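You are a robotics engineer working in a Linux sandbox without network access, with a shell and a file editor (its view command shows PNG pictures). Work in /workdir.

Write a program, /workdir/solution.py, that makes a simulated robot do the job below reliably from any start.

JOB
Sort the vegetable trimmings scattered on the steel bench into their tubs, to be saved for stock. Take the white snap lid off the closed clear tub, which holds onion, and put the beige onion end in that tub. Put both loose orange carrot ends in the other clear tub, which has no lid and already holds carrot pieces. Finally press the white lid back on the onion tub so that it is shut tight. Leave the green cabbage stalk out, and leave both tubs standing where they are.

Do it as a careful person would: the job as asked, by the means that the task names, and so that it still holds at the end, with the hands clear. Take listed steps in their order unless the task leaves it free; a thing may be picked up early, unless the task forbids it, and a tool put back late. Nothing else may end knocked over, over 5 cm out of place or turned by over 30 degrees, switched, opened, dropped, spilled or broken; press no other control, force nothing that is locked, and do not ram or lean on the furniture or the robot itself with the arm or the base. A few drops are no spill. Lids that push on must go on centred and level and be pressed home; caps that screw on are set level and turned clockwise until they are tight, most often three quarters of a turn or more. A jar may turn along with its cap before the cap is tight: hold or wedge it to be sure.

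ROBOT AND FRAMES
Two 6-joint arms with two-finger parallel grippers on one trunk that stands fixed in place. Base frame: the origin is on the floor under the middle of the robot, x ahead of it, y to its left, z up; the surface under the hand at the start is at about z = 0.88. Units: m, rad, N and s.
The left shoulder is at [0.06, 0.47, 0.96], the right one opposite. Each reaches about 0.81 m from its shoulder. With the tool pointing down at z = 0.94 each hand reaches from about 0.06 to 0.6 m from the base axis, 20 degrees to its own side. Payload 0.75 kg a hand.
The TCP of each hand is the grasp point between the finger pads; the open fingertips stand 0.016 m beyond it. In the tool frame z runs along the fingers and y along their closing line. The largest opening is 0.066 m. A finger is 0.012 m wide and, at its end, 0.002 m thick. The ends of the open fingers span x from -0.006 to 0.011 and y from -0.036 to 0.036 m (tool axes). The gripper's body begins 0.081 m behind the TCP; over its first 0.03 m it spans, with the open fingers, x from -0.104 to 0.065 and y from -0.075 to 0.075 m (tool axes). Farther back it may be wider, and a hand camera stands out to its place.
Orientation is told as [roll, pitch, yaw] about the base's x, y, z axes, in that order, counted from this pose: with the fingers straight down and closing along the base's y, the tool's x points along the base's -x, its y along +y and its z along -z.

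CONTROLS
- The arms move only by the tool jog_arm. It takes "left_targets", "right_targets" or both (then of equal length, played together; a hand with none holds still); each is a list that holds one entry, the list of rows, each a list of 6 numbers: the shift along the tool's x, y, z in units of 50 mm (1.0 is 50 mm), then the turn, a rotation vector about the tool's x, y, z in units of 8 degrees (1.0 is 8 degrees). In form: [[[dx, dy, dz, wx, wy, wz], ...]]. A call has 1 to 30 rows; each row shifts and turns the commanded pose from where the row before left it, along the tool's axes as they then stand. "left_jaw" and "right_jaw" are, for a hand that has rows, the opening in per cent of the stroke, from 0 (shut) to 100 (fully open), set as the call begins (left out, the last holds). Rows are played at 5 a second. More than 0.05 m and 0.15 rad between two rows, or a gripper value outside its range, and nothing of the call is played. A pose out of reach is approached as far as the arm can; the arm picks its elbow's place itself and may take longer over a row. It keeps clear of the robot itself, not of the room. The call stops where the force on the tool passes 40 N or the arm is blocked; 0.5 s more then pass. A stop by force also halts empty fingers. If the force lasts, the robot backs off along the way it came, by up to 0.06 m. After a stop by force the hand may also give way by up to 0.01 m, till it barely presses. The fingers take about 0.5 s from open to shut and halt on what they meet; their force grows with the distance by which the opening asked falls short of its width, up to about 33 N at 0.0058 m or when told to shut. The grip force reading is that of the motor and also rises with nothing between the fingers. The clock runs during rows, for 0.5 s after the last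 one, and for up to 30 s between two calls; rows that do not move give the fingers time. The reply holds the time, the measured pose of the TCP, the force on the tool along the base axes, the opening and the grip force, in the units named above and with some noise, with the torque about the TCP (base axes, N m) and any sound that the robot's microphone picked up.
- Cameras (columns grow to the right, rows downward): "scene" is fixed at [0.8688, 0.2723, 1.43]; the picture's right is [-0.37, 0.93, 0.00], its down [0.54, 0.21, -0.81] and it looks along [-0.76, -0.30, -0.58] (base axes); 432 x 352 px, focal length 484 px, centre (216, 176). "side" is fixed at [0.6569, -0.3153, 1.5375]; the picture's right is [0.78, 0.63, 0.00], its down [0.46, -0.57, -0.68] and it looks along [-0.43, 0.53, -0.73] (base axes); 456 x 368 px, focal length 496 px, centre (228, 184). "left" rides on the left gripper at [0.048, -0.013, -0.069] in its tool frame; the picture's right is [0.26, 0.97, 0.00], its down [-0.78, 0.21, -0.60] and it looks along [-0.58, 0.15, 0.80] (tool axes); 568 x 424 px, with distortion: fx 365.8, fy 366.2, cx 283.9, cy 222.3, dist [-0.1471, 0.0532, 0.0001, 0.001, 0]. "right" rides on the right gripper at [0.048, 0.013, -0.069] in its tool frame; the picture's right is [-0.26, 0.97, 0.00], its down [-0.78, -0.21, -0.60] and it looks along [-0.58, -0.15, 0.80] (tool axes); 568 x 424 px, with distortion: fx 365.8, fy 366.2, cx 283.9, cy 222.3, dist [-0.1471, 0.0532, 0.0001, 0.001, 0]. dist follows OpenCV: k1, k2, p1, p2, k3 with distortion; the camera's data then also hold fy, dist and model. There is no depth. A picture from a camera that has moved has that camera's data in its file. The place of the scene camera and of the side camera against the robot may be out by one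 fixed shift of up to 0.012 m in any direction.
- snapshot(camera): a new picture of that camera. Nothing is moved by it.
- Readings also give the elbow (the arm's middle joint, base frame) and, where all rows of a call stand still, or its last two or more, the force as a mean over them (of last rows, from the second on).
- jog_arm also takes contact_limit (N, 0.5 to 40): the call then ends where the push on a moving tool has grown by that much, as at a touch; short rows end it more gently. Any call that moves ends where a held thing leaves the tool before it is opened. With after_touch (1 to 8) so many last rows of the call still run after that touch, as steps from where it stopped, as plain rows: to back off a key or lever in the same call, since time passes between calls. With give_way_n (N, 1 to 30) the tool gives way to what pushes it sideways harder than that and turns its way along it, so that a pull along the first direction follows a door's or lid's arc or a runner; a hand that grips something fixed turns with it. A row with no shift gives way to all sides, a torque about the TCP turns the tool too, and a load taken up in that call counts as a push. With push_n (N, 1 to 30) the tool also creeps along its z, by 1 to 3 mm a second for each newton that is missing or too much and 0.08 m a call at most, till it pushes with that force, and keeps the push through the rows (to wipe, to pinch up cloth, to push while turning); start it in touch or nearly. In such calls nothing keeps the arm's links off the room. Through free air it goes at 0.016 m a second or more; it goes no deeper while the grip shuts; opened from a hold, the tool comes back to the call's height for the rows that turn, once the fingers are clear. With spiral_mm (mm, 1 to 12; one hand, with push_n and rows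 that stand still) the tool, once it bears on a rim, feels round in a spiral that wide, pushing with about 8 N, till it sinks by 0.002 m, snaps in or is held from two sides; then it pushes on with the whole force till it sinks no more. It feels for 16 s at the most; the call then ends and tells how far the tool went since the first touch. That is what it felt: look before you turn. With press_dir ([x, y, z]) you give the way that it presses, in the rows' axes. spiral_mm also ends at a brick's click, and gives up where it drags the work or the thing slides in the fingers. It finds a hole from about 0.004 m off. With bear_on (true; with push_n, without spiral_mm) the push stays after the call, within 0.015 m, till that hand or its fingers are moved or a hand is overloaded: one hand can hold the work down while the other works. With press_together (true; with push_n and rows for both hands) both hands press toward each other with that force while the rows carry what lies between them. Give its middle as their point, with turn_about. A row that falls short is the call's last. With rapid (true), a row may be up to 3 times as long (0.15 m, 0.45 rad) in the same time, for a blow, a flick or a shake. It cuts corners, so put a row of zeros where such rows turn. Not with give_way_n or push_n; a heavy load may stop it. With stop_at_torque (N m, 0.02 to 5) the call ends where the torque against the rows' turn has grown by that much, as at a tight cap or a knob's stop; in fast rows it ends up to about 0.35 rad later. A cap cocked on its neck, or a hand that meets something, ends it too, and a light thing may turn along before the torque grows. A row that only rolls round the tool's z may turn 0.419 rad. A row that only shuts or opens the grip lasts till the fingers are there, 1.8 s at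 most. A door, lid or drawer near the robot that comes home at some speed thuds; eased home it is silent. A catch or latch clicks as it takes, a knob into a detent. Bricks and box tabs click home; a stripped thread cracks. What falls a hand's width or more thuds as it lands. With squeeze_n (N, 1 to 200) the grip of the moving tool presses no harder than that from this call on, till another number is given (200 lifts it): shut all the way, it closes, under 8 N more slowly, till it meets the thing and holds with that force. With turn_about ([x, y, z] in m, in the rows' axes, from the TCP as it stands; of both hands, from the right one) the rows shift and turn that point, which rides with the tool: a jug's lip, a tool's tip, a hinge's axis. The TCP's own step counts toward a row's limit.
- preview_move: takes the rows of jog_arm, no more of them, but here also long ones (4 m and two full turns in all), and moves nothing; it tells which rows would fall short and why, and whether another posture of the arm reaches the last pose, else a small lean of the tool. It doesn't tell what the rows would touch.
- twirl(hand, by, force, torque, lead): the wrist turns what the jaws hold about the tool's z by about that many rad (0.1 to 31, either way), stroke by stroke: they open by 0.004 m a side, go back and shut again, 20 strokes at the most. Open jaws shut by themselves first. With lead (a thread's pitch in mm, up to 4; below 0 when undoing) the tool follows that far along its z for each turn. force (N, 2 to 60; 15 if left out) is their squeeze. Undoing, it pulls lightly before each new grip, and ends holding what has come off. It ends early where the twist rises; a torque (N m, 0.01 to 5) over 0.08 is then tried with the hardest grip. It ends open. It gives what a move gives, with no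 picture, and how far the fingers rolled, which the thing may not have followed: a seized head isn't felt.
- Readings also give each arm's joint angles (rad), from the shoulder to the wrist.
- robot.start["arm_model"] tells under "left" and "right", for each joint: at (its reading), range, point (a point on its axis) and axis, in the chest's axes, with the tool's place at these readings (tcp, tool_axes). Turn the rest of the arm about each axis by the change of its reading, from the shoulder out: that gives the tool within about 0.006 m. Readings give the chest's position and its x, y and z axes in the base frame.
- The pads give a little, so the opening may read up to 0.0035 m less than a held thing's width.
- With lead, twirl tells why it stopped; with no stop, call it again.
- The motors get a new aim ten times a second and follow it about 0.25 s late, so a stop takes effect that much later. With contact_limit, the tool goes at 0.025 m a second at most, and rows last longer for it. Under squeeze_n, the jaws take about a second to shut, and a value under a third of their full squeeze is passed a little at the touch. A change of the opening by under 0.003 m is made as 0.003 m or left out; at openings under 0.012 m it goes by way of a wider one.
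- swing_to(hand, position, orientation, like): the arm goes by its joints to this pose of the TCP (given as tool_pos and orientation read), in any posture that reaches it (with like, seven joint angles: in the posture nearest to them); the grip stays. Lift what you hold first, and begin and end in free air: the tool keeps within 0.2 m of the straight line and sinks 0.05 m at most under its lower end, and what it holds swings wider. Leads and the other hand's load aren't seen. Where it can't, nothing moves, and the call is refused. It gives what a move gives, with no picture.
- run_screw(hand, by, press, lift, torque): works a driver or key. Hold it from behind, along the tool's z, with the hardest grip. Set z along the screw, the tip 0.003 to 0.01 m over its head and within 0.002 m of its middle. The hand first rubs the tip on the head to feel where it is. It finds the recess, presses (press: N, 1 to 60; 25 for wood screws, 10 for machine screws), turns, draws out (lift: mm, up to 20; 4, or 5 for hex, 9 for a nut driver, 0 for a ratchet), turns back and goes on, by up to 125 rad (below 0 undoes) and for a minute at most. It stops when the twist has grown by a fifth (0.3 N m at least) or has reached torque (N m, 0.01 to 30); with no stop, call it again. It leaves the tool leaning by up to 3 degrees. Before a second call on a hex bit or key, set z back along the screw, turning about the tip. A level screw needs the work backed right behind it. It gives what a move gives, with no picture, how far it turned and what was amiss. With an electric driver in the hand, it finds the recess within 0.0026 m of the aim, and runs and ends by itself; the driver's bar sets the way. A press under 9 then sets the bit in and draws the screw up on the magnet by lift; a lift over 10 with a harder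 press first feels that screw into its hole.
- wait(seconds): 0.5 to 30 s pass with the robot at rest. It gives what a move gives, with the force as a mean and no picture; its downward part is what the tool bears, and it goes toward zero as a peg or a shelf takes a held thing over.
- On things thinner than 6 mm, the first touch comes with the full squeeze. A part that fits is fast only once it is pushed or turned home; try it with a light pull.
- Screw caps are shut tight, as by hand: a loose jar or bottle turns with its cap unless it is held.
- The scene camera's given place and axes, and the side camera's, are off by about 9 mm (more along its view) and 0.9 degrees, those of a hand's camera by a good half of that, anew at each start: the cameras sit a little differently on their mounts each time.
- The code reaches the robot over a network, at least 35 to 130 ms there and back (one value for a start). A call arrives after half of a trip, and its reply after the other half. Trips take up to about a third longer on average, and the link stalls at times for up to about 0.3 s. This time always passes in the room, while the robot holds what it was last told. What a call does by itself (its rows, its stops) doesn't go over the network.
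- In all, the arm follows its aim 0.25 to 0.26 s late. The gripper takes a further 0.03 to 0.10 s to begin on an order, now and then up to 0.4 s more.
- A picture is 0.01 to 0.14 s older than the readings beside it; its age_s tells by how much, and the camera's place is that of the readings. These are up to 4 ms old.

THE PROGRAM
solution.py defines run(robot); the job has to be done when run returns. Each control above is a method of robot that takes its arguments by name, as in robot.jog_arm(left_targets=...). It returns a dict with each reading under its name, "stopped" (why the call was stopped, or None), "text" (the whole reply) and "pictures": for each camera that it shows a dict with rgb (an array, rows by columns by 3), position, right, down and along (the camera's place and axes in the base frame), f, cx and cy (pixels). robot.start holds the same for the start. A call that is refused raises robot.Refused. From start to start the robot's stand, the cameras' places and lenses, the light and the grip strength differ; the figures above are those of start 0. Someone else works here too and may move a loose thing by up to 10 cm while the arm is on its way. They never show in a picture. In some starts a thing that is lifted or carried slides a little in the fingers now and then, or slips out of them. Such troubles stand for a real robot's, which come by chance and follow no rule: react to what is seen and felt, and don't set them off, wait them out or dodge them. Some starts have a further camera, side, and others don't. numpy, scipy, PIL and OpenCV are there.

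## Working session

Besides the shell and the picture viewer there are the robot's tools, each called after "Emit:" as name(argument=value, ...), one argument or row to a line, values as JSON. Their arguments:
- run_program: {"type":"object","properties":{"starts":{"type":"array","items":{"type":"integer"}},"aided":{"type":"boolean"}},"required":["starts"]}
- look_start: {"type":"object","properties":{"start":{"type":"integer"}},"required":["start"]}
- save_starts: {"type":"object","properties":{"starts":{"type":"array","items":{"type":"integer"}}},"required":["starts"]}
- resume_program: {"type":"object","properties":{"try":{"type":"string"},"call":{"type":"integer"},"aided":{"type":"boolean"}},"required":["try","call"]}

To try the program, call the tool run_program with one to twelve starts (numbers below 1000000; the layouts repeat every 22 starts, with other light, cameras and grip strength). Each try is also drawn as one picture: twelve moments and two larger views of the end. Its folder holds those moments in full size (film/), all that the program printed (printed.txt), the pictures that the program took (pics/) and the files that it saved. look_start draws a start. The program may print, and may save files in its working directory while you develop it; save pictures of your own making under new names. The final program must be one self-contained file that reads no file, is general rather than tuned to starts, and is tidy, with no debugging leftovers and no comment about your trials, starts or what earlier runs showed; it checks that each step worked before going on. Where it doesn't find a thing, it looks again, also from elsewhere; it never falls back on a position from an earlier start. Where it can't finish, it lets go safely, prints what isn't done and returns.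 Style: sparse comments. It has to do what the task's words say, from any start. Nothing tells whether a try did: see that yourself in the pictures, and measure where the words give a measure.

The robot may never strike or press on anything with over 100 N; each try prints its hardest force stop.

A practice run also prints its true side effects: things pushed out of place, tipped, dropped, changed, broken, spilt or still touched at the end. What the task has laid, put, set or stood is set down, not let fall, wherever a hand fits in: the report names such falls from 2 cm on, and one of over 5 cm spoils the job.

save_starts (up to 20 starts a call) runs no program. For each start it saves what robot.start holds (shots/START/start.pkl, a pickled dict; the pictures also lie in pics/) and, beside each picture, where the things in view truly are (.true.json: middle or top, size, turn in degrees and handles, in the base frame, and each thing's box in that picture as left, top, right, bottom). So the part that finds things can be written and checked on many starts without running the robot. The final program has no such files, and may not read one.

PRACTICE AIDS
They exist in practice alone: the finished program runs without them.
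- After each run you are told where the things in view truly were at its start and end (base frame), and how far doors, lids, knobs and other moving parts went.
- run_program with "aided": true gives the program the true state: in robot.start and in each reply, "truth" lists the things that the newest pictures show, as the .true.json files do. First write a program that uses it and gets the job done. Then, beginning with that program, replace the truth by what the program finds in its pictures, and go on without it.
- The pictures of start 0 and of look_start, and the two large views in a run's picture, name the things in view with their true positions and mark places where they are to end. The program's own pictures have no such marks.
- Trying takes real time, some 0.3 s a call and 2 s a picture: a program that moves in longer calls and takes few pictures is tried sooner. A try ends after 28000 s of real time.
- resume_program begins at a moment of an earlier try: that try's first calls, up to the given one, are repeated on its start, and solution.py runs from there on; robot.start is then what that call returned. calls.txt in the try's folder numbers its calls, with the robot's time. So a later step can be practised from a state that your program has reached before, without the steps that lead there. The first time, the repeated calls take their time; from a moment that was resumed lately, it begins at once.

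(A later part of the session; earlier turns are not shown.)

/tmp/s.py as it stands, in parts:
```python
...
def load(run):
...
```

```bash
cd /workdir/src && cat g_job.py z_dev.py x0.py
```

```text
SURVEY = [(.40, 0.), (.40, .20), (.40, .38), (.30, .10), (.30, .28), (.52, .12), (.30, -.08), (.28, .45), (.52, .32)]
ANGLES = [dict(dip=85), dict(dip=65, roll=-70, skew=15), dict(dip=65, roll=80, skew=-10)]
INWARD = {'left': -80, 'right': 100}
STAND_OFF = (4, .11, .085, 35, 0)


def inward(arm):
    return heading(INWARD[arm.name])


def slope(fit):
    return np.degrees(np.linalg.norm(fit.tilt))


class Job(Rig):
    def __init__(self, robot):
        super().__init__(robot)
        self.tubs, self.sightings, self.white = {}, [], None
        self.lid_edge = self.lid_slope = None
        self.to_do = {'open': 'take the lid off', 'onion': 'put the onion end in its tub',
                      'carrot': 'put both carrot ends in their tub', 'shut': 'press the lid back on'}

    # Finding the tubs and the lid

    def survey(self, arm):
        for x, y in SURVEY:
            view = self.look_at(arm, np.array([x, y * arm.side, BENCH]), .35)
            if view:
                yield view

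    def around(self, arm, centre, distance=.24):
        for angle in ANGLES:
            view = self.look_at(arm, centre, distance, **angle)
            if view:
                yield view

    def find_shut_tub(self):
        """Finds the lidded tub and, from several views of it, the arms' joint offsets."""
        for _ in range(3):
            for view in self.survey(self.left):
                for found in search(view, SHUT_TUB)[:2]:
                    if self.calibrate_on(found.centre):
                        return
        raise Failed('the tub with the white lid was not found')

    def calibrate_on(self, centre):
        group, before = [], [arm.offset for arm in self.arms]
        for arm in self.arms:
            fits = [Fit(view, SHUT_TUB, centre, .015, .06) for view in self.around(arm, centre - UP * .02)]
            note('circle', [(round(f.share, 2), len(f.points)) for f in fits])
            self.park(arm)
            if sum(fit.good for fit in fits) < 2:
                break
            group += [fit for fit in fits if fit.good]
            centre = calibrate(self.arms, self.sightings + [group])[-1]
            note('cal', centre, np.degrees(arm.offset).round(1), np.round([np.median(np.abs(fit.misses(centre))) for fit in group], 1), round(arm.eye.quality, 2))
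            if max(np.median(np.abs(fit.misses(centre))) for fit in group) > 4:
                break
        else:
            self.sightings.append(group)
            self.tubs['onion'], self.white = centre, white_of(group[0])
            return True
        self.left.offset, self.right.offset = before
        return False

    def see_open_tub(self, view, centre, least=60):
        fit = Fit(view, OPEN_TUB, centre, [.01, .01, .003], .012)
        note('open tub', (fit.centre - centre) * 1000, round(fit.share, 2), len(fit.points))
        return at_height(fit.centre, LID_Z) if fit.good and len(fit.points) > least else None

    def find_open_tub(self, kind):
        """Looks where the tub was last, then all over the bench."""
        def places():
            if kind in self.tubs:
                yield self.tubs[kind]
            for view in self.survey(self.left):
                for found in search(view, OPEN_TUB):
                    if all(apart(found.centre, tub) > .11 for other, tub in self.tubs.items() if other != kind):
                        yield at_height(found.centre, LID_Z)

        for place in places():
            for view in self.around(self.left, place - UP * .04, .25):
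                centre = self.see_open_tub(view, place)
                if centre is not None:
                    self.tubs[kind] = centre
                    return centre
        raise Failed(f'the open {kind} tub was not found')

    def find_lid_on_tub(self):
        """The lid's pose as the right hand sees it, averaged over two views."""
        def places():
            yield self.tubs['onion']
            for view in self.survey(self.right):
                yield from (found.centre for found in search(view, SHUT_TUB))

        for place in places():
            fits = (Fit(view, LID, at_height(place, LID_Z + .002), [.012, .012, .003], .07) for view in self.around(self.right, place, .2))
            fits = list(itertools.islice((fit for fit in fits if fit.good), 2))
            note('lid', [((f.centre - place).round(4) * 1000, np.degrees(f.tilt).round(1), round(f.share, 2)) for f in fits])
            if len(fits) == 2 and apart(fits[0].centre, fits[1].centre) < .01:
                lid = fits[1]
                lid.centre, lid.tilt = (fits[0].centre + lid.centre) / 2, (fits[0].tilt + lid.tilt) / 2
                self.tubs['onion'] = at_height(lid.centre, LID_Z)
                return lid
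        raise Failed('the lid is not on its tub')

    # Taking the lid off

    def rim_pose(self, arm, centre, r, dz, dip):
        """The hand on its side, its lower fingertip r from the lid's axis and dz above its middle."""
        R = pointing(INWARD[arm.name], dip, -90 * arm.side)
        return centre - inward(arm) * r + UP * dz - R @ arm.lower_tip(), R

    def along_rim(self, centres, *stages, **options):
        """Moves the lower fingertips through stages of (rows, r, dz, dip, inward push)."""
        paths, loads = {}, {}
        for arm, centre in centres.items():
            path, pushes = [arm.q], [arm.load[:3] @ inward(arm)]
            for rows, r, dz, dip, push in stages:
                path += arm.line(*self.rim_pose(arm, centre, r, dz, dip), rows=rows, start=path[-1], about=arm.lower_tip())
                pushes += list(np.linspace(pushes[-1], push, rows + 1)[1:])
            paths[arm], loads[arm] = path[1:], [np.r_[inward(arm) * push, arm.lower_tip()] for push in pushes[1:]]
        self.play(paths, loads=loads, **options)
        note('rim', stages[-1], [((arm.fingertip() - centres[arm]) * 1000 @ np.array([-inward(arm), np.cross(UP, inward(arm)), UP]).T).round(1) for arm in centres])

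    def reach_rim(self, arm):
        """Brings a fingertip up to the skirt; returns the lid's middle as this hand sees it, or None."""
        centre, fits = self.tubs['onion'], []
        self.travel(arm, *self.rim_pose(arm, centre, *STAND_OFF[1:4]), jaw=OPEN)
        for spread, r, dz, dip in ((.018, .105, .05, 22), (.007, .085, .02, 15), (.004, .072, -.005, 14)):
            fit = Fit(self.look(arm), SHUT_TUB, centre, spread, 3.5 * spread)
            note('side', ((fit.centre - centre) * 1000).round(1), np.degrees(fit.tilt).round(1), round(fit.share, 2), len(fit.points))
            if not fit.good or apart(fit.centre, centre) > 2.5 * spread:
                return None
            fits.append(fit)
            centre = calibrate(self.arms, self.sightings + [fits])[-1]
            self.move(arm, *self.rim_pose(arm, centre, r, dz, dip), step=.015)
        self.sightings.append(fits)
        return centre

    def reach_both_sides(self):
        centres = {}
        for arm in (self.right, self.left):
            centres[arm] = self.reach_rim(arm)
            if centres[arm] is None:
                return None
        return self.beside_rim(centres)

    def beside_rim(self, centres):
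        """Holds both fingertips just off the skirt and finds the lid afresh; None if it is not there."""
        self.along_rim(centres, (4, .072, -.008, 14, 0))
        fits = {arm: Fit(self.look(arm), SHUT_TUB, centre, [.005, .005, .002], .012) for arm, centre in centres.items()}
        note('near', [(((f.centre - centres[a]) * 1000).round(1), round(f.share, 2), np.degrees(Fit(f.view, LID, f.centre, .003, .05).tilt).round(1)) for a, f in fits.items()])
        if all(fit.good and apart(fit.centre, centres[arm]) < .016 for arm, fit in fits.items()):
            self.tubs['onion'] = at_height(fits[self.left].centre, LID_Z)
            return {arm: fit.centre for arm, fit in fits.items()}
        return None

    def leave_rim(self):
        for arm in self.arms:
            if arm.pose()[0][2] < RIM + .1:
                self.shift(arm, -inward(arm) * .02, step=.007, jaw=OPEN)
                self.shift(arm, -inward(arm) * .02 + UP * .09)
            self.park(arm)

    def pry(self, centres, push):
        """The lower fingertips hold the wall just under the skirt, and a turn of the wrists levers the lid up."""
        self.sounds = ''
        for stage in ((3, .063, -.010, 8, 0), (3, .056, -.010, 8, 0), (4, .056, .001, 8, 0), (3, .054, .001, 8, push)):
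            self.along_rim(centres, stage)
        r = np.mean([(centre - arm.fingertip()) @ inward(arm) for arm, centre in centres.items()])
        if r > .048:
            self.along_rim(centres, (4, r, .001, 38, push), (1, r, .001, 38, push), (1, r, -.003, 38, 4), (4, .055, -.009, 8, 0))
        note('PRY', push, r, self.sounds)
        return 'pop' in self.sounds

    def pinch_lid(self, centres):
        """The left fingertip pins the loose lid's far edge while the right hand gets under the near one."""
        left, right = self.arms
        pin, lift = {left: centres[left]}, {right: centres[right]}
        self.along_rim(pin, (4, .072, .02, 30, 0), (3, .053, .017, 35, 0))
        self.along_rim(pin, (4, .053, .008, 35, 0))
        self.press(left, *self.rim_pose(left, centres[left], .053, .006, 35), -UP * 4, left.lower_tip())
        for stage in ((3, .063, -.010, 18, 0), (3, .0555, -.010, 18, 0), (7, .055, .010, 18, 0), (4, .047, .010, 18, 0)):
            self.along_rim(lift, stage)
        self.grip(right, 0, squeeze_n=30)
        self.along_rim(pin, (3, .056, .03, 35, 0), STAND_OFF)
        self.lid_edge, self.lid_slope = np.array([.003, 0, 0]), np.radians(20)
        if self.holds_lid():
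            self.along_rim(lift, (4, .032, .055, 12, 0), (4, .032, .095, 8, 0))
        return self.holds_lid()

    def holds_lid(self):
        return .003 < self.right.width < .014

    def open_tub(self):
        pushes, loose = [10, 12, 14, 16, 18, 20, 22, 25, 28], False
        for _ in range(6):
            centres = self.reach_both_sides()
            while centres and pushes and not loose:
                loose = self.pry(centres, pushes.pop(0))
                centres = self.beside_rim(centres)
            tru('popped')
            if centres and loose and self.pinch_lid(centres):
                self.shift(self.right, -inward(self.right) * .2, step=.015)
                self.find_open_tub('onion')
                return
            self.leave_rim()
            if loose:
                self.centre_lid()
                self.park(self.right)
            elif pushes:
                self.find_shut_tub()
            else:
                break
        raise Failed('the lid did not come off')

    # Sorting

    def pieces(self, view):
        pieces = find_pieces(view, self.white, self.tubs.values())
        note('pieces', [(p.kind, p.whole, p.centre[:2].round(3), round(p.across % 180), round(float(p.redness), 2)) for p in pieces])
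        return pieces

    def find_piece(self, kind):
        partly = None
        for view in self.survey(self.left):
            for piece in sorted(self.pieces(view), key=lambda piece: -piece.redness):
                if piece.kind == kind and piece.whole:
                    return piece
                if piece.kind == kind:
                    partly = piece
        return partly

    def solids(self, pieces=(), but=None):
        tubs = [(tub, TUB_R, RIM) for kind, tub in self.tubs.items() if kind != but]
        return tubs + [(piece.centre, .018, BENCH + .02) for piece in pieces]

    def holds_piece(self):
        if not .008 < self.left.width < .05:
            self.left.held = None
        return self.left.held is not None

    def pick(self, piece):
        left, others = self.left, []
        for _ in range(4):
            p, R, opening = plan_grasp(left, piece, self.solids(others))
            self.travel(left, p + way_out(R) * .1, R, jaw=OPEN)
            others = self.pieces(self.look(left))
            alike = [other for other in others if other.kind == piece.kind]
            if not alike:
                return False
            last, piece = piece, min(alike, key=lambda other: apart(other.centre, piece.centre))
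            others.remove(piece)
            if apart(last.centre, piece.centre) < .012 and abs(np.sin(np.radians(last.across - piece.across))) < .25:
                break
        p, R, opening = plan_grasp(left, piece, self.solids(others))
        self.travel(left, p + way_out(R) * .07, R, jaw=opening)
        self.move(left, p + way_out(R) * .025, R, step=.015)
        self.move(left, p, R, step=.008, touching=True)
        note('grasp miss', (left.pose()[0] - p) * 1000)
        self.grip(left, 0, hold=5, squeeze_n=14)
        outline = piece.points[cv2.convexHull(piece.points[:, :2].astype(np.float32), returnPoints=False)[:, 0]]
        left.held = (piece.centre + np.r_[outline * .7 - UP * .009, outline, outline * .7 + UP * .009] - p) @ R
        self.taken_at = p, R
        self.move(left, p + way_out(R) * .13, R, step=.015)
        return self.holds_piece()

    def hover_over(self, kind):
        """Brings the piece over its tub; returns the pose in which to let go of it."""
        left, sure = self.left, False
        for _ in range(4):
            tub = self.tubs[kind]
            p, R = plan_release(left, tub, self.solids(but=kind))
            self.travel(left, p + way_out(R) * .12, R)
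            if not self.holds_piece():
                break
            seen = self.see_open_tub(self.look(left), tub, least=45)
            if seen is not None and apart(seen, tub) < .02:
                self.tubs[kind] = seen
                return p + seen - tub, R
            if sure:
                return p, R
            sure = apart(self.find_open_tub(kind), tub) < .01
        return None

    def put(self, kind):
        left, pose = self.left, self.hover_over(kind)
        if pose is None:
            return False
        p, R = pose
        way = way_out(R)
        self.move(left, p + way * .075, R, step=.015)
        self.move(left, p + way * .035, R, step=.012)
        for limit in (5, 9):
            self.move(left, p, R, step=.005, touching=True, contact_limit=limit)
            above = left.pose()[0][2] - p[2]
            if above < .025 or not self.holds_piece():
                break
        note('put miss', (left.pose()[0] - p) * 1000)
        tru('put')
        placed = self.holds_piece() and above < .035
        if placed:
            self.grip(left, left.width + .008)
            left.held = None
        self.move(left, p + way * .12, R, step=.012)
        return placed

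    def sort(self, kind, count):
        for _ in range(count + 8):
            if not self.holds_piece():
                piece = self.find_piece(kind)
                if piece is None:
                    break
                if not self.pick(piece):
                    continue
            count -= self.put(kind)
            if count == 0:
                return True
        self.set_down_piece()
        return False

    def set_down_piece(self):
        if self.holds_piece():
            p, R = self.taken_at
            self.travel(self.left, p + way_out(R) * .1, R)
            self.move(self.left, p, R, step=.006, touching=True, contact_limit=8)
            self.grip(self.left, self.left.width + .015)
            self.left.held = None
            self.move(self.left, p + way_out(R) * .13, R)

    # Putting the lid back

    def see_held_lid(self):
        """Finds how the lid hangs in the right hand: its slope, and its near edge in tool axes."""
        (p, R), ahead = self.right.pose(), inward(self.right)
        tilt = np.cross(UP, ahead)[:2] * self.lid_slope
        fit = Fit(self.look(self.left), LID, p + R @ self.lid_edge + tilted(tilt) @ ahead * LID_R, .008, .09, tilt)
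        across = tilted(fit.tilt) @ ahead
        note('held lid', ((fit.centre - across * LID_R - p) @ R * 1000).round(1), np.degrees(fit.tilt).round(1), round(fit.share, 2), len(fit.points))
        if fit.share > .5:
            self.lid_edge, self.lid_slope = (fit.centre - across * LID_R - p) @ R * [1, 0, 1], -np.arcsin(across[2])

    def lid_pose(self, tub, slope, lift):
        """The right hand's pose at which a lid of this slope has the far side of its skirt
        a little beyond the tub's rim and `lift` above it."""
        edge = at_height(tub, RIM + lift + .005 + .119 * np.sin(slope))
        R = pointing(INWARD['right'], 8, 90)
        return edge + inward(self.right) * (.062 - .119 * np.cos(slope) + .005 * np.sin(slope)) - R @ self.lid_edge, R

    def lay_lid(self):
        """Hooks the far side of the skirt over the rim, then slides the finger out from under the near side."""
        right = self.right
        tub = self.find_open_tub('onion')
        self.move(right, *self.lid_pose(tub, self.lid_slope, .04), step=.015)
        for lift in (.012, -.004):
            self.see_held_lid()
            self.move(right, *self.lid_pose(tub, self.lid_slope, lift), step=.006, tries=2)
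        tru('touch')
        self.move(right, *self.lid_pose(tub, np.radians(16), -.007), step=.004)
        self.grip(right, .03)
        tru('open')
        centre = {right: at_height(right.fingertip() + inward(right) * .042, LID_Z)}
        self.along_rim(centre, (8, .060, .013, 10, 0))
        tru('hook')
        self.along_rim(centre, (5, .064, .016, 35, 0), (7, .085, .016, 35, 0), STAND_OFF)
        tru('out')
        self.park(self.left)

    def nudge(self, lid):
        """Pushes the lid's low, overhanging side toward the middle, till the skirt drops over the rim."""
        right, outward = self.right, unit([lid.tilt[1], -lid.tilt[0], 0])
        R = pointing(bearing(lid.centre - right.shoulder), 52)
        points = (hand_points(0) - TIP) @ R.T
        lead = -(points[points[:, 2] < .012] @ outward).min()
        p = at_height(lid.centre, RIM - .007) + outward * (LID_R + lead) - R @ TIP
        self.travel(right, p + outward * .012 + UP * .06, R, jaw=0)
        self.move(right, p + outward * .012, R, step=.012, tries=2)
        self.move(right, p - outward * .011, R, step=.003, touching=True)
        self.move(right, p + outward * .008, R, step=.004)
        self.shift(right, UP * .07)
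        tru('nudged')

    def centre_lid(self):
        for _ in range(5):
            lid = self.find_lid_on_tub()
            if slope(lid) < 2.5:
                return lid
            self.nudge(lid)
        return self.find_lid_on_tub()

    def press_lid(self, lid):
        right = self.right
        R = pointing(bearing(lid.centre - right.shoulder), 52)
        p = at_height(lid.centre, LID_Z + .006) - R @ TIP
        self.travel(right, p + UP * .06, R, jaw=0)
        self.move(right, p + UP * .02, R)
        self.move(right, p, R, step=.005, touching=True)
        self.sounds = ''
        for push in range(6, 34, 3):
            depth = right.pose()[0][2]
            if depth < p[2] - .015 or not self.press(right, at_height(p, depth - .0005), R, -UP * push) or 'snap' in self.sounds:
                break
        note('SNAP', self.sounds, push)
        self.shift(right, UP * .03, step=.01)
        self.shift(right, UP * .06)
        return 'snap' in self.sounds

    def shut_tub(self):
        if self.holds_lid():
            self.lay_lid()
        for _ in range(4):
            lid = self.centre_lid()
            if self.press_lid(lid):
                return
            self.nudge(self.find_lid_on_tub())
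        raise Failed('the lid did not snap shut')

    def do(self):
        self.park(self.right)
        self.find_shut_tub()
        self.find_open_tub('carrot')
        self.park(self.left)
        self.open_tub()
        del self.to_do['open']
        for kind, count in (('onion', 1), ('carrot', 2)):
            if self.sort(kind, count):
                del self.to_do[kind]
        self.shut_tub()
        del self.to_do['shut']
        self.park(self.right)
        tru('end')


def run(robot):
    job = Job(robot)
    try:
        job.do()
    except Failed as why:
        print('Stopped:', why)
    for step in job.to_do.values():
        print('Not done:', step)
import pickle, sys
np.set_printoptions(precision=4, suppress=True, linewidth=200)
class Recorder:
    def __init__(s, robot):
        s._r = robot; s.start = robot.start; s.Refused = robot.Refused; s.log = [('start', {}, robot.start)]; s.last = robot.start
        s.f = open('trace.txt', 'w')
    def __getattr__(s, name):
        def call(**k):
            r = getattr(s._r, name)(**k); s.log.append((name, dict(k), r))
            line = f"#{len(s.log)-1} {'<'.join(f.f_code.co_name for f in frames()[1:5])} "
            if 'left_tool_pos' in r:
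                s.last = r
                for h in ('left', 'right'):
                    if h + '_targets' in k: line += f"{h} n={len(k[h+'_targets'][0])} p={r[h+'_tool_pos']} F={r[h+'_contact_force']} w={r[h+'_width']} "
                line += f"t={r['t']} {r['stopped'] or ''} {[l for l in r['text'].split(chr(10)) if not l.startswith(('t:', 'left', 'right', 'chest'))] or ''}"
            else:
                line += k.get('camera', '') + ' ' + ' '.join(f"{t['name'].replace('food ', '')}={t['centre']}/{t['tilt']}" for t in r.get('truth', []) if t['name'].startswith(('food', 'onion', 'carrot')))
            s.f.write(line + '\n'); s.f.flush()
            return r
        return call
    def truth(s, name):
        for n, k, r in s.log[::-1]:
            t = [t for t in r.get('truth', []) if t['name'] == name]
            if t: return t
def frames():
    f = sys._getframe(2); out = []
    while f: out.append(f); f = f.f_back
    return out
def note(*a):
    print('     ', *[np.round(x, 4) if isinstance(x, (float, np.ndarray)) else x for x in a], file=REC.f, flush=True)
def tru(tag=''):
    if 'truth' not in REC.start: return ''
    r = REC.snapshot(camera='scene'); T = r['truth']
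    lid = [t for t in T if t['name'] == 'food tub lid']; tub = sorted([t for t in T if t['name'] == 'food tub'], key=lambda t: t['centre'][1])
    s = ' '.join(f"{n}{np.round(np.array(t[0]['centre']) * 1000).astype(int)}/{t[0]['tilt']}" for n, t in (('tub', tub), ('lid', lid)) if t)
    note('TRUE', tag, s); return s
_run = run
def run(robot):
    global REC
    REC = Recorder(robot)
    try: _run(REC)
    finally: pickle.dump(REC.log, open('log.pkl', 'wb'))
import glob
def resumed(robot, run):
    d = glob.glob(f'/workdir/runs/{run}')[0]; log = pickle.load(open(d + '/log.pkl', 'rb')); S = pickle.load(open(d + '/state.pkl', 'rb'))
    robot.start = log[0][2]; J = Job(robot)
    for a, s in zip(J.arms, S['arms']): a.__dict__.update(s)
    return J, dict(zip(J.arms, S['c']))
```

```bash
cd /workdir/src && cat /tmp/w5.py; cat /tmp/s.py; cat /tmp/tr.py; cat /tmp/p.py; ls /workdir/runs | tail -20; ls /workdir/shots
```

```text
exec(open('/tmp/s.py').read())
import time
arms,V=load('023_start3'); a=arms['left']
for tub,pc,w in (((.458,-.025),(.356,.056),.032),((.458,.235),(.459,.103),.024),((.40,.03),(.30,.11),.032)):
    tub=np.r_[tub,LID_Z]; th=np.linspace(0,6.28,400); rr=np.sqrt(np.linspace(0,1,400)); pts=np.c_[pc[0]+w/2*np.cos(th*37)*rr,pc[1]+.028*np.sin(th*37)*rr,.89+0*th]; piece=Piece('onion',np.repeat(pts,3,0),True,0)
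    t=time.time(); p,R,o=plan_grasp(a,piece,[(tub,TUB_R,RIM)]); a.read=a.posture(p,R); a.width=w
    outline = piece.points[cv2.convexHull(piece.points[:, :2].astype(np.float32), returnPoints=False)[:, 0]]
    a.held = (piece.centre + np.r_[outline * .7 - UP * .009, outline, outline * .7 + UP * .009] - p) @ R
    t1=time.time(); p,R=plan_release(a,tub,[]); print(t1-t,time.time()-t1,(p-tub)*1000,R[:,0],'gaps',[round(clearance(p+way_out(R)*b+hand_points(w+.008)@R.T,(),tub)*1000,1) for b in (0,.02,.04,.06)],[round(clearance(p+way_out(R)*b+a.held@R.T,(),tub)*1000,1) for b in (0,.02,.04,.06)],'piece z',(p+a.held@R.T)[:,2].mean(),(p+a.held@R.T)[:,2].min(), a.stretch(p+way_out(R)*.12,R))
import glob, pickle, sys
exec(''.join(open(f).read() for f in sorted(glob.glob('/workdir/src/[a-w]_*.py'))))
np.set_printoptions(precision=4, suppress=True, linewidth=200)
def note(*a): print('     ', *[np.round(x, 4) if isinstance(x, (float, np.ndarray)) else x for x in a])
def load(run):
    L = pickle.load(open(glob.glob(f'/workdir/runs/{run}/log.pkl')[0], 'rb')); st = L[0][2]
    arms = {n: Arm(st, n) for n in ('left', 'right')}; V = []; T = {}
    for n in arms: v = View(st['pictures'][n], arms[n]); v.truth = st.get('truth', []); v.call = 0; V.append(v)
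    for i, (name, k, r) in enumerate(L[1:], 1):
        if 'left_tool_pos' in r:
            for a in arms.values(): a.take_readings(r)
        elif k.get('camera') in arms:
            v = View(r['pictures'][k['camera']], arms[k['camera']]); v.truth = r.get('truth', []); v.call = i; v.width = arms[k['camera']].width; V.append(v)
    return arms, V
def truth(V, name):
    for v in V:
        t = [np.array(t['centre']) for t in v.truth if t['name'] == name]
        if t: return t
def sheet(ims, cols, scale=1., out='/tmp/v.png'):
    ims = [cv2.resize(i, None, fx=scale, fy=scale, interpolation=cv2.INTER_AREA if scale < 1 else cv2.INTER_CUBIC) for i in ims]
    while len(ims) % cols: ims.append(ims[0] * 0)
    cv2.imwrite(out, np.vstack([np.hstack(ims[i:i + cols]) for i in range(0, len(ims), cols)])[..., ::-1])
def draw(f, im=None, col=(255, 0, 0)):
    im = f.view.rgb.copy() if im is None else im
    P = outline(f.view, f.shape, f.centre, f.tilt)[0]
    for u in f.pixels(np.r_[f.centre, f.tilt][None], P)[0]: cv2.circle(im, tuple(np.round(u).astype(int)), 1, col, -1)
    for u in f.edges: cv2.circle(im, tuple(np.round(u).astype(int)), 1, (0, 255, 0), -1)
    return im
import sys,re,glob
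run=glob.glob(f'/workdir/runs/{sys.argv[1]}')[0]; a=int(sys.argv[2]) if len(sys.argv)>2 else 0; b=int(sys.argv[3]) if len(sys.argv)>3 else 9999
full=len(sys.argv)>4
n=0; last={}
for l in open(run+'/trace.txt'):
    l=l.rstrip()
    m=re.match(r'#(\d+) (\S+) (.*)',l)
    if m:
        n=int(m[1]); fn=[x for x in m[2].split('<') if x not in('play','<genexpr>','<dictcomp>','genexpr>','','do','run','call')]
        rest=m[3]
        if ' n=' not in rest:
            T=re.findall(r'([a-z ]+)=(\[[^\]]*\]/\d+)',rest); ch=[]
            for k,v in T:
                if (k,v) not in last: ch.append(k.strip()+v.replace(' ','').replace('0.','.'))
                last[(k,v)]=1
            l=f"#{n} {rest.split()[0]} pic "+' '.join(ch)
        else:
            if not full and not re.search(r"t=[\d.]+ +\S",rest): continue
            l=f"#{n} {'<'.join(fn[:2])} "+rest.replace(', ',',').replace('0.','.') if False else f"#{n} {'<'.join(fn[:2])} "+rest.replace(', ',',')
    else: l='   '+re.sub(r'\s+',' ',l).replace('array','').replace('np.float64','').replace('np.True_','T').replace('np.False_','F').replace(', ',',').replace('( ','(').replace('[ ','[')
    if a<=n<=b: print(l[:260])
import sys,glob,pickle,cv2,numpy as np
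run=glob.glob(f'/workdir/runs/{sys.argv[1]}')[0]; cols=int(sys.argv[2]); sc=float(sys.argv[3])
L=pickle.load(open(run+'/log.pkl','rb')); ims=[]
for a in sys.argv[4:]:
    i,*box=a.split(':'); i=int(i); r=L[i][2]
    for c,p in r['pictures'].items():
        im=np.ascontiguousarray(p['rgb'])
        if box: x0,y0,x1,y1=map(int,box[0].split(',')); im=im[y0:y1,x0:x1]
        im=cv2.resize(im,(int(568*sc),int(424*sc)),interpolation=cv2.INTER_AREA if sc*568<im.shape[1] else cv2.INTER_CUBIC); cv2.putText(im,f'{i} {c}',(4,14),0,.5,(255,0,0),1); ims.append(im)
while len(ims)%cols: ims.append(ims[0]*0)
cv2.imwrite('/tmp/v.png',np.vstack([np.hstack(ims[i:i+cols]) for i in range(0,len(ims),cols)])[...,::-1])
026_start4
026_start5
026_start6
026_start7
026_start8
026_start9
027_start1
028_start1
028_start4
028_start5
028_start6
028_start8
028_start9
029_start0
029_start1
029_start2
029_start3
030_start0
030_start1
030_start2
0
1
10
11
12
13
14
15
16
17
18
19
2
20
21
22
23
24
25
26
27
28
29
3
30
31
32
33
34
35
36
37
38
39
4
5
6
7
8
9
```

Emit:
run_program(
  starts=[1,2],
  aided=true,
)

```text
start 1: the program ran to its end; ended at 285 s after 178 calls; force stops 0; side effects: none; picture: runs/031_start1/film.png
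truly, at the start (base frame, m): food tub middle [0.4, -0.02, 0.921], turned 90.0 degrees; onion end middle [0.299, 0.059, 0.89], turned 90.0 degrees; carrot end middle [0.302, 0.153, 0.889], turned 91.0 degrees; food tub middle [0.4, 0.24, 0.921], turned 90.0 degrees; carrot end middle [0.405, 0.11, 0.888], turned 91.0 degrees; food tub lid middle [0.4, -0.02, 0.961], turned 90.0 degrees; old carrot piece middle [0.387, 0.238, 0.892], turned 101.0 degrees; peeled onion half middle [0.374, -0.02, 0.895], turned 90.0 degrees; old carrot piece middle [0.419, 0.246, 0.893], turned 101.0 degrees; peeled onion half middle [0.413, -0.043, 0.895], turned 90.0 degrees; cabbage stalk middle [0.321, 0.36, 0.89], turned 90.0 degrees; ramekin middle [0.36, -0.16, 0.9], turned 90.0 degrees; table spoon middle [0.573, 0.25, 0.885], turned -179.0 degrees; fork middle [0.577, 0.205, 0.885], turned 178.0 degrees; fork middle [0.587, 0.295, 0.885], turned -177.0 degrees; table spoon middle [0.571, 0.34, 0.885], turned -177.0 degrees
truly, at the end (base frame, m): food tub middle [0.401, -0.046, 0.921], turned 88.0 degrees; onion end middle [0.425, -0.053, 0.905], turned 178.0 degrees; carrot end middle [0.405, 0.215, 0.908], turned 65.0 degrees; food tub middle [0.4, 0.24, 0.921], turned 90.0 degrees; carrot end middle [0.398, 0.262, 0.901], turned 113.0 degrees; cabbage stalk middle [0.321, 0.36, 0.89], turned 90.0 degrees; old carrot piece middle [0.387, 0.238, 0.892], turned 101.0 degrees; old carrot piece middle [0.415, 0.246, 0.893], turned 93.0 degrees; ramekin middle [0.36, -0.16, 0.9], turned 90.0 degrees; sponge middle [0.54, 0.44, 0.896]; table spoon middle [0.571, 0.34, 0.885], turned -177.0 degrees; food tub lid middle [0.401, -0.046, 0.961], turned 88.0 degrees; table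 spoon middle [0.573, 0.25, 0.885], turned -179.0 degrees; fork middle [0.587, 0.295, 0.885], turned -177.0 degrees; dinner plate middle [0.6, -0.26, 0.892], turned 90.0 degrees; peeled onion half middle [0.41, -0.071, 0.895], turned 93.0 degrees

start 2: the program ran to its end; ended at 286 s after 165 calls; force stops 0; side effects: none; picture: runs/031_start2/film.png
truly, at the start (base frame, m): food tub middle [0.4, 0.03, 0.921], turned 90.0 degrees; onion end middle [0.299, 0.109, 0.89], turned 90.0 degrees; carrot end middle [0.302, 0.203, 0.889], turned 91.0 degrees; food tub middle [0.4, 0.29, 0.921], turned 90.0 degrees; carrot end middle [0.405, 0.16, 0.888], turned 91.0 degrees; old carrot piece middle [0.387, 0.288, 0.892], turned 101.0 degrees; old carrot piece middle [0.419, 0.296, 0.893], turned 101.0 degrees; cabbage stalk middle [0.321, 0.41, 0.89], turned 90.0 degrees; food tub lid middle [0.4, 0.03, 0.961], turned 90.0 degrees; table spoon middle [0.573, 0.3, 0.885], turned -179.0 degrees; peeled onion half middle [0.413, 0.052, 0.895], turned 90.0 degrees; peeled onion half middle [0.374, 0.03, 0.895], turned 90.0 degrees; fork middle [0.577, 0.255, 0.885], turned 178.0 degrees; table spoon middle [0.571, 0.39, 0.885], turned -177.0 degrees; fork middle [0.587, 0.345, 0.885], turned -177.0 degrees; peeled onion half middle [0.413, 0.007, 0.895], turned 90.0 degrees
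truly, at the end (base frame, m): food tub middle [0.391, 0.015, 0.921], turned 86.0 degrees; onion end middle [0.388, -0.001, 0.911], turned 99.0 degrees; carrot end middle [0.417, 0.303, 0.91], turned -149.0 degrees; food tub middle [0.4, 0.29, 0.921], turned 90.0 degrees; carrot end middle [0.408, 0.269, 0.9], turned 97.0 degrees; cabbage stalk middle [0.321, 0.41, 0.89], turned 90.0 degrees; old carrot piece middle [0.386, 0.288, 0.892], turned 99.0 degrees; old carrot piece middle [0.419, 0.296, 0.893], turned 106.0 degrees; table spoon middle [0.571, 0.39, 0.885], turned -177.0 degrees; table spoon middle [0.573, 0.3, 0.885], turned -179.0 degrees; ramekin middle [0.36, -0.11, 0.9], turned 90.0 degrees; fork middle [0.587, 0.345, 0.885], turned -177.0 degrees; fork middle [0.577, 0.255, 0.885], turned 178.0 degrees; food tub lid middle [0.391, 0.015, 0.961], turned 89.0 degrees; dinner plate middle [0.6, -0.21, 0.892], turned 90.0 degrees; peeled onion half middle [0.403, 0.032, 0.895], turned 82.0 degrees
```

View /workdir/runs/031_start1/film.png

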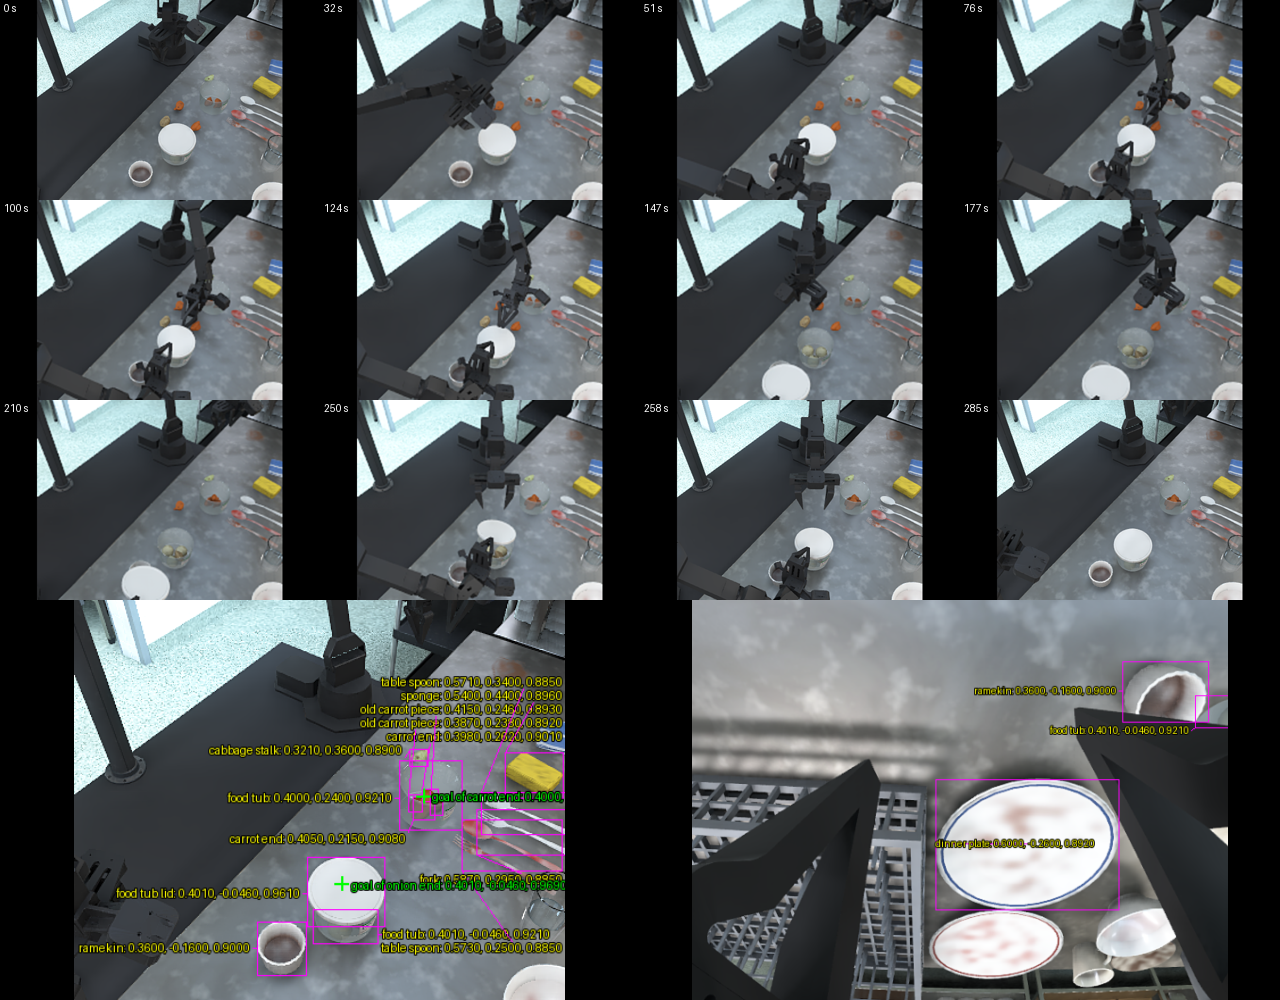

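```bash
cd /workdir; cat runs/031_start1/printed.txt; python3 /tmp/tr.py 031_start1 | grep -v '^ *rim' | grep -v 'pic $'
```

```text
#3 left pic left tub[.4,-.02,.921]/0 onion end[.299,.059,.89]/9 carrot end[.302,.153,.889]/15 tub[.4,.24,.921]/0 carrot end[.405,.11,.888]/24 tub lid[.4,-.02,.961]/0
    circle [((0.86),86),((0.87),96),((0.9),99)]
    cal [0.4063 -0.0147 0.9606] [0.1 0.1 0.1 -2.2 -0.5 0.6] [0.5 0.3 0.3] 1.0
#12 right pic right tub[.4,-.02,.921]/0
    circle [((0.9),87),((0.99),99),((0.88),94)]
    cal [0.3986 -0.0212 0.9602] [0.9 -0.1 0.4 -2.3 -0.6 0.6] [0.5 0.3 0.3 0.9 0.2 1. ] 0.98
    open tub [0.1824 -0.1672 -0.6888] 0.89 132
    side [1.3 0.1 1.6] [0.5 -0.3] 0.94 88
    side [0.6 -0.3 0. ] [0.2 -0.3] 0.93 84
    side [0.2 -0.2 0.1] [-0.1 0.1] 0.99 82
    side [-3.2 -0.9 -0.7] [0.1 -0.1] 0.81 85
    side [-0.5 -0.6 0. ] [-0.2 0.2] 0.9 92
    side [-0.2 -0.2 -0.7] [-0.3 0.5] 0.84 76
    near [(([-2.3,1.5,0. ]),(0.95),([0.1,0.2])),(([-0. ,-0.1,0.9]),(0.9),([-0.3,0.5]))]
    PRY 10 0.0536
#48 right pic right tub[.399,-.023,.921]/0 tub lid[.399,-.023,.961]/0
#49 left pic left tub[.399,-.023,.921]/0
    near [(([-0.7,-3.3,0.4]),(0.94),([0.2,0.1])),(([-0.2,-3.6,-0.1]),(0.89),([-0.1,1.3]))]
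    PRY 12 0.0537
#56 right pic right tub[.401,-.026,.921]/0 tub lid[.401,-.026,.961]/0
#57 left pic left tub[.401,-.026,.921]/0
    near [(([1.4,-2.8,0.1]),(0.95),([-0. ,0.2])),(([1. ,-2.3,-0.8]),(0.88),([-0.1,0.9]))]
    PRY 14 0.0535
#64 right pic right tub[.402,-.028,.921]/0 tub lid[.402,-.028,.961]/0
#65 left pic left tub[.402,-.028,.921]/0
    near [(([1.2,-2. ,0.1]),(0.93),([-0. ,0.2])),(([1.9,-2.2,-0.1]),(0.9),([-0. ,1.1]))]
#70 along_rim<pry left n=12 p=[0.4006,0.0414,0.9892] F=[1.5,-1.7,5.3] w=0.0659 right n=12 p=[0.4294,-0.1029,0.9961] F=[2.6,2.0,5.4] w=0.0659 t=112.4  ['heard: pop']
    PRY 16 0.0536 heard: pop
#72 right pic right tub[.406,-.031,.921]/0 tub lid[.406,-.031,.962]/0
#73 left pic left tub[.406,-.031,.921]/0
    near [(([3.7,-3.8,1.3]),(0.89),([-0. ,0.2])),(([2. ,-3.4,1.3]),(0.83),([0.2,1.6]))]
#74 scene pic scene tub[.406,-.031,.921]/0
    TRUE popped tub[406 -31 921]/0 lid[406 -31 962]/0
#87 left pic left tub[.403,-.034,.921]/0 tub lid[.436,-.223,1.046]/16
    open tub [-1.5914 -0.7342 1.2712] 0.8 118
#89 left pic tub lid[.436,-.224,1.046]/16
    pieces [('carrot',T,([0.397,0.107]),173,0.53)]
    pieces [('carrot',T,([0.298,0.153]),4,0.51),('carrot',F,([0.4 ,0.112]),21,0.53),('onion',T,([0.295,0.06 ]),171,0.1)]
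    plan 0.3 0.0 lean 0 z 0.899 stretch 0.4951
    pieces [('carrot',F,([0.398,0.1 ]),142,0.52),('onion',T,([0.295,0.06 ]),175,0.11)]
    plan 0.0 0.0 lean 0 z 0.899 stretch 0.4949
    grasp miss [-0.0424 1.0573 0.4548]
    plan 14.3 9.0 lean 25 z 0.9403 stretch 0.5658
#100 left pic onion end[.399,-.026,1.061]/20 tub lid[.437,-.225,1.044]/16
    open tub [0.3931 -1.9446 0.2379] 0.87 46
#103 move<put left n=7 p=[0.4128,-0.0455,0.9447] F=[1.8,-2.6,-2.0] w=0.0326 t=168.2 stopped in row 7 (left hand): the force on the tool changed by as much as was asked; the commanded pose now lies on the row's line,as far along as the tool got ["stopped in row
    put miss [-1.6176 3.9092 3.6947]
#104 scene pic scene tub[.403,-.034,.921]/0 onion end[.414,-.05,.938]/17 tub lid[.437,-.225,1.044]/17
    TRUE put tub[403 -34 921]/0 lid[437 -225 1044]/17
#108 left pic left tub[.403,-.033,.921]/0 onion end[.426,-.041,.905]/45 tub lid[.436,-.225,1.043]/17
    pieces [('carrot',T,([0.398,0.106]),172,0.53)]
    plan 0.2 0.0 lean 0 z 0.899 stretch 0.5173
    pieces [('carrot',F,([0.297,0.135]),105,0.5),('carrot',T,([0.399,0.106]),168,0.54)]
    plan 0.0 0.0 lean 0 z 0.899 stretch 0.5176
    grasp miss [1.3467 -0.0531 -1.5899]
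    plan 4.0 4.0 lean 5 z 0.9297 stretch 0.4336
#117 left pic carrot end[.405,.249,1.053]/20 tub lid[.436,-.225,1.043]/18
    open tub [-3.3921 -1.3536 -1.3254] 0.97 75
    put miss [-0.3636 0.3637 0.8964]
#121 scene pic scene tub[.403,-.033,.921]/0 carrot end[.409,.246,.923]/20
    TRUE put tub[403 -33 921]/0 lid[436 -225 1043]/18
#125 left pic carrot end[.398,.261,.901]/29 tub lid[.436,-.225,1.042]/18
    pieces []
#127 left pic tub lid[.436,-.225,1.042]/19
    pieces [('carrot',F,([0.3 ,0.15]),171,0.51)]
    pieces [('carrot',F,([0.303,0.162]),12,0.49),('cabbage',F,([0.319,0.358]),161,-0.07)]
#131 left pic tub lid[.436,-.226,1.042]/19
    pieces [('carrot',T,([0.298,0.153]),4,0.51)]
    plan 0.2 0.0 lean 0 z 0.899 stretch 0.4221
    pieces [('carrot',T,([0.298,0.154]),5,0.5)]
    plan 0.0 0.0 lean 0 z 0.899 stretch 0.422
    grasp miss [1.0789 0.6038 -0.515 ]
    plan 4.9 4.9 lean 10 z 0.9319 stretch 0.4201
#140 left pic carrot end[.4,.244,1.053]/21 tub lid[.436,-.226,1.041]/20
    open tub [-0.1633 -0.0234 -0.7988] 0.97 69
    put miss [-0.1238 1.1042 0.531 ]
#144 scene pic carrot end[.406,.236,.925]/21 carrot end[.398,.262,.901]/26 tub lid[.436,-.226,1.04]/20
    TRUE put tub[403 -33 921]/0 lid[436 -226 1040]/20
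#148 left pic carrot end[.405,.215,.908]/34 tub lid[.436,-.227,1.04]/21
    open tub [-0.3842 1.8276 1.0184] 0.71 105
#150 left pic tub lid[.392,-.022,1.026]/22
    held lid [2.5 -1.9 -2.5] [-20.9 -1.8] 0.88 46
#153 left pic tub lid[.398,-.023,.996]/22
    held lid [4. -2.9 -1.1] [-19.2 0.4] 0.91 48
#156 scene pic tub lid[.399,-.024,.979]/22
    TRUE touch tub[403 -33 921]/0 lid[399 -24 979]/22
#159 scene pic tub lid[.399,-.025,.97]/11
    TRUE open tub[403 -33 921]/0 lid[399 -25 970]/11
#161 scene pic scene tub[.402,-.041,.921]/0 onion end[.425,-.048,.905]/45 tub lid[.402,-.041,.968]/8
    TRUE hook tub[402 -41 921]/0 lid[402 -41 968]/8
#163 scene pic scene tub[.402,-.044,.921]/0 onion end[.426,-.051,.905]/44 tub lid[.403,-.044,.962]/0
    TRUE out tub[402 -44 921]/0 lid[403 -44 962]/0
#166 right pic right tub[.402,-.044,.921]/0
    lid [(([0.9,-10.8,1. ]),([-0.3,-0.2]),(1.0)),(([1.1,-11. ,0.7]),([-0.2,-0.1]),(1.0))]
#174 press<press_lid right n=2 p=[0.3998,-0.0544,0.9841] F=[-6.3,-4.4,13.2] w=0.0 t=280.3  ['heard: snap']
    SNAP heard: snap 12
#178 scene pic scene tub[.401,-.046,.921]/0 onion end[.425,-.053,.905]/44 tub lid[.401,-.046,.961]/0
    TRUE end tub[401 -46 921]/0 lid[401 -46 961]/0
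```

```bash
cd /workdir; ls -la --time-style=full-iso runs/031_start1 runs/031_start2 | grep -E 'trace|film.png|calls' ; python3 /tmp/tr.py 031_start2 | grep -E 'PRY|TRUE|plan|miss|SNAP|lid \[|held|stopped|open tub'; python3 /tmp/w5.py; python3 - <<'E'
import json,glob
T=json.load(open(glob.glob('/workdir/shots/0/pics/*scene.true.json')[0] if glob.glob('/workdir/shots/0/pics/*scene.true.json') else glob.glob('/workdir/shots/0/*scene*.true.json')[0]))
for t in (T if isinstance(T,list) else T.get('things',T)):
    if any(k in t['name'] for k in ('onion','carrot','cabbage','tub')): print({k:v for k,v in t.items() if k!='box'})
E
```

```text
-rw-r--r--  1 agent agent     3439 1970-01-01 00:00:00.000000000 +0000 calls.txt
-rw-r--r--  1 agent agent  1375538 1970-01-01 00:00:00.000000000 +0000 film.png
-rw-r--r--  1 agent agent    34829 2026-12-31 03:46:16.407314840 +0000 trace.txt
-rw-r--r--  1 agent agent     3178 1970-01-01 00:00:00.000000000 +0000 calls.txt
-rw-r--r--  1 agent agent  1464275 1970-01-01 00:00:00.000000000 +0000 film.png
-rw-r--r--  1 agent agent    30540 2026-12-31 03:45:47.623313626 +0000 trace.txt
    open tub [-0.9321 1.9292 -0.6087] 0.84 129
    PRY 10 0.0542
    PRY 12 0.0541 heard: pop
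    TRUE popped tub[394 27 921]/0 lid[394 27 962]/0
    open tub [-3.4872 -5.8655 0.8117] 0.81 128
    plan 0.5 0.2 lean 10 z 0.9001 stretch 0.4245
    plan 0.2 0.2 lean 10 z 0.9001 stretch 0.4242
    grasp miss [0.5183 -0.7711 -0.6491]
    plan 7.2 6.9 lean 20 z 0.9378 stretch 0.5313
    open tub [1.9817 -1.9024 1.0915] 0.98 54
    put miss [-0.7724 0.3345 0.0705]
    TRUE put tub[392 22 921]/0 lid[423 -164 1041]/21
    plan 0.6 0.3 lean 0 z 0.899 stretch 0.48
    plan 0.9 0.0 lean 0 z 0.899 stretch 0.4769
    grasp miss [1.0557 0.2597 0.7744]
    plan 3.7 3.6 lean 5 z 0.9297 stretch 0.4085
    open tub [-2.8269 4.1041 -0.4262] 0.91 60
    put miss [-0.2382 0.5366 -1.1806]
    TRUE put tub[392 22 921]/0 lid[423 -165 1043]/21
    plan 0.2 0.0 lean 0 z 0.899 stretch 0.3822
    plan 0.0 0.0 lean 0 z 0.899 stretch 0.3823
    grasp miss [-1.3003 0.8042 0.454 ]
    plan 4.7 4.1 lean 5 z 0.9305 stretch 0.4049
    open tub [-1.4414 1.5947 -0.5771] 1.0 52
    put miss [-0.7754 -0.2252 -1.4835]
    TRUE put tub[392 22 921]/0 lid[423 -165 1044]/22
    open tub [-1.7238 2.1169 0.8412] 0.8 127
    held lid [8.1 1.3 -2.3] [-19.6 -9.9] 0.86 51
    held lid [7.2 -1.4 -3.1] [-19.1 -2.3] 0.84 52
    TRUE touch tub[392 22 921]/0 lid[389 32 979]/21
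    TRUE open tub[392 22 921]/0 lid[390 31 972]/13
    TRUE hook tub[392 19 921]/0 lid[392 19 968]/8
    TRUE out tub[392 17 921]/0 lid[392 18 962]/0
    lid [(([0.7,-4.5,0.7]),([0.4,-0. ]),(1.0)),(([1.1,-4.7,1.1]),([0. ,0.2]),(1.0))]
    SNAP heard: snap 15
    TRUE end tub[391 15 921]/0 lid[391 15 961]/0
      plan 0.5 0.2 lean 10 z 0.9001 stretch 0.5014
      plan 18.2 15.5 lean 35 z 0.9567 stretch 0.553
0.24468493461608887 3.0250649452209473 [ 6.     -6.     -4.3045] [-0.5133  0.6384 -0.5736] gaps [np.float64(8.2), np.float64(20.5), np.float64(31.8), np.float64(43.0)] [np.float64(18.7), np.float64(30.7), np.float64(28.7), np.float64(34.4)] piece z 0.9468960697088123 0.931 0.5520922182819837
      plan 2.2 1.3 lean 8 z 0.9027 stretch 0.5418
      plan 2.2 2.0 lean 5 z 0.9286 stretch 0.4812
0.24941372871398926 2.9567980766296387 [  6.       0.     -32.4211] [0.6484 0.76   0.0436] gaps [np.float64(8.1), np.float64(16.9), np.float64(25.4), np.float64(33.9)] [np.float64(16.6), np.float64(19.1), np.float64(21.6), np.float64(27.1)] piece z 0.9159456614022861 0.906 0.5293136089121304
      plan 0.2 0.2 lean 10 z 0.9001 stretch 0.428
      plan 6.9 6.4 lean 20 z 0.9383 stretch 0.5366
0.22946596145629883 3.1493146419525146 [  6.     -18.     -22.7166] [-0.2856  0.8952 -0.342 ] gaps [np.float64(7.9), np.float64(17.2), np.float64(25.9), np.float64(35.8)] [np.float64(6.5), np.float64(12.8), np.float64(20.6), np.float64(34.8)] piece z 0.9280432442317116 0.916 0.5610494673507946
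{'name': 'food tub', 'centre': [0.45, -0.02, 0.921], 'size': [0.114, 0.114, 0.082], 'yaw': 90.0, 'tilt': 0, 'foot_top_z': [0.88, 0.962]}
{'name': 'onion end', 'centre': [0.349, 0.059, 0.89], 'size': [0.055, 0.034, 0.022], 'yaw': 90.0, 'tilt': 9, 'foot_top_z': [0.874, 0.905]}
{'name': 'carrot end', 'centre': [0.352, 0.153, 0.889], 'size': [0.055, 0.034, 0.022], 'yaw': 91.0, 'tilt': 15, 'foot_top_z': [0.87, 0.908]}
{'name': 'food tub', 'centre': [0.45, 0.24, 0.921], 'size': [0.114, 0.114, 0.082], 'yaw': 90.0, 'tilt': 0, 'foot_top_z': [0.88, 0.962]}
{'name': 'carrot end', 'centre': [0.455, 0.11, 0.888], 'size': [0.055, 0.034, 0.022], 'yaw': 91.0, 'tilt': 24, 'foot_top_z': [0.871, 0.905]}
{'name': 'food tub lid', 'centre': [0.45, -0.02, 0.961], 'size': [0.122, 0.122, 0.01], 'yaw': 90.0, 'tilt': 0, 'foot_top_z': [0.956, 0.966]}
{'name': 'old carrot piece', 'centre': [0.437, 0.238, 0.892], 'size': [0.055, 0.034, 0.022], 'yaw': 101.0, 'tilt': 24, 'foot_top_z': [0.875, 0.909]}
{'name': 'peeled onion half', 'centre': [0.424, -0.02, 0.895], 'size': [0.041, 0.041, 0.023], 'yaw': 90.0, 'tilt': 0, 'foot_top_z': [0.884, 0.907]}
{'name': 'old carrot piece', 'centre': [0.469, 0.246, 0.893], 'size': [0.055, 0.034, 0.022], 'yaw': 101.0, 'tilt': 15, 'foot_top_z': [0.874, 0.912]}
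{'name': 'cabbage stalk', 'centre': [0.371, 0.36, 0.89], 'size': [0.055, 0.034, 0.022], 'yaw': 90.0, 'tilt': 5, 'foot_top_z': [0.878, 0.903]}
{'name': 'peeled onion half', 'centre': [0.463, -0.043, 0.895], 'size': [0.041, 0.041, 0.023], 'yaw': 90.0, 'tilt': 0, 'foot_top_z': [0.884, 0.907]}
{'name': 'peeled onion half', 'centre': [0.463, 0.002, 0.895], 'size': [0.041, 0.041, 0.023], 'yaw': 90.0, 'tilt': 0, 'foot_top_z': [0.884, 0.907]}
```

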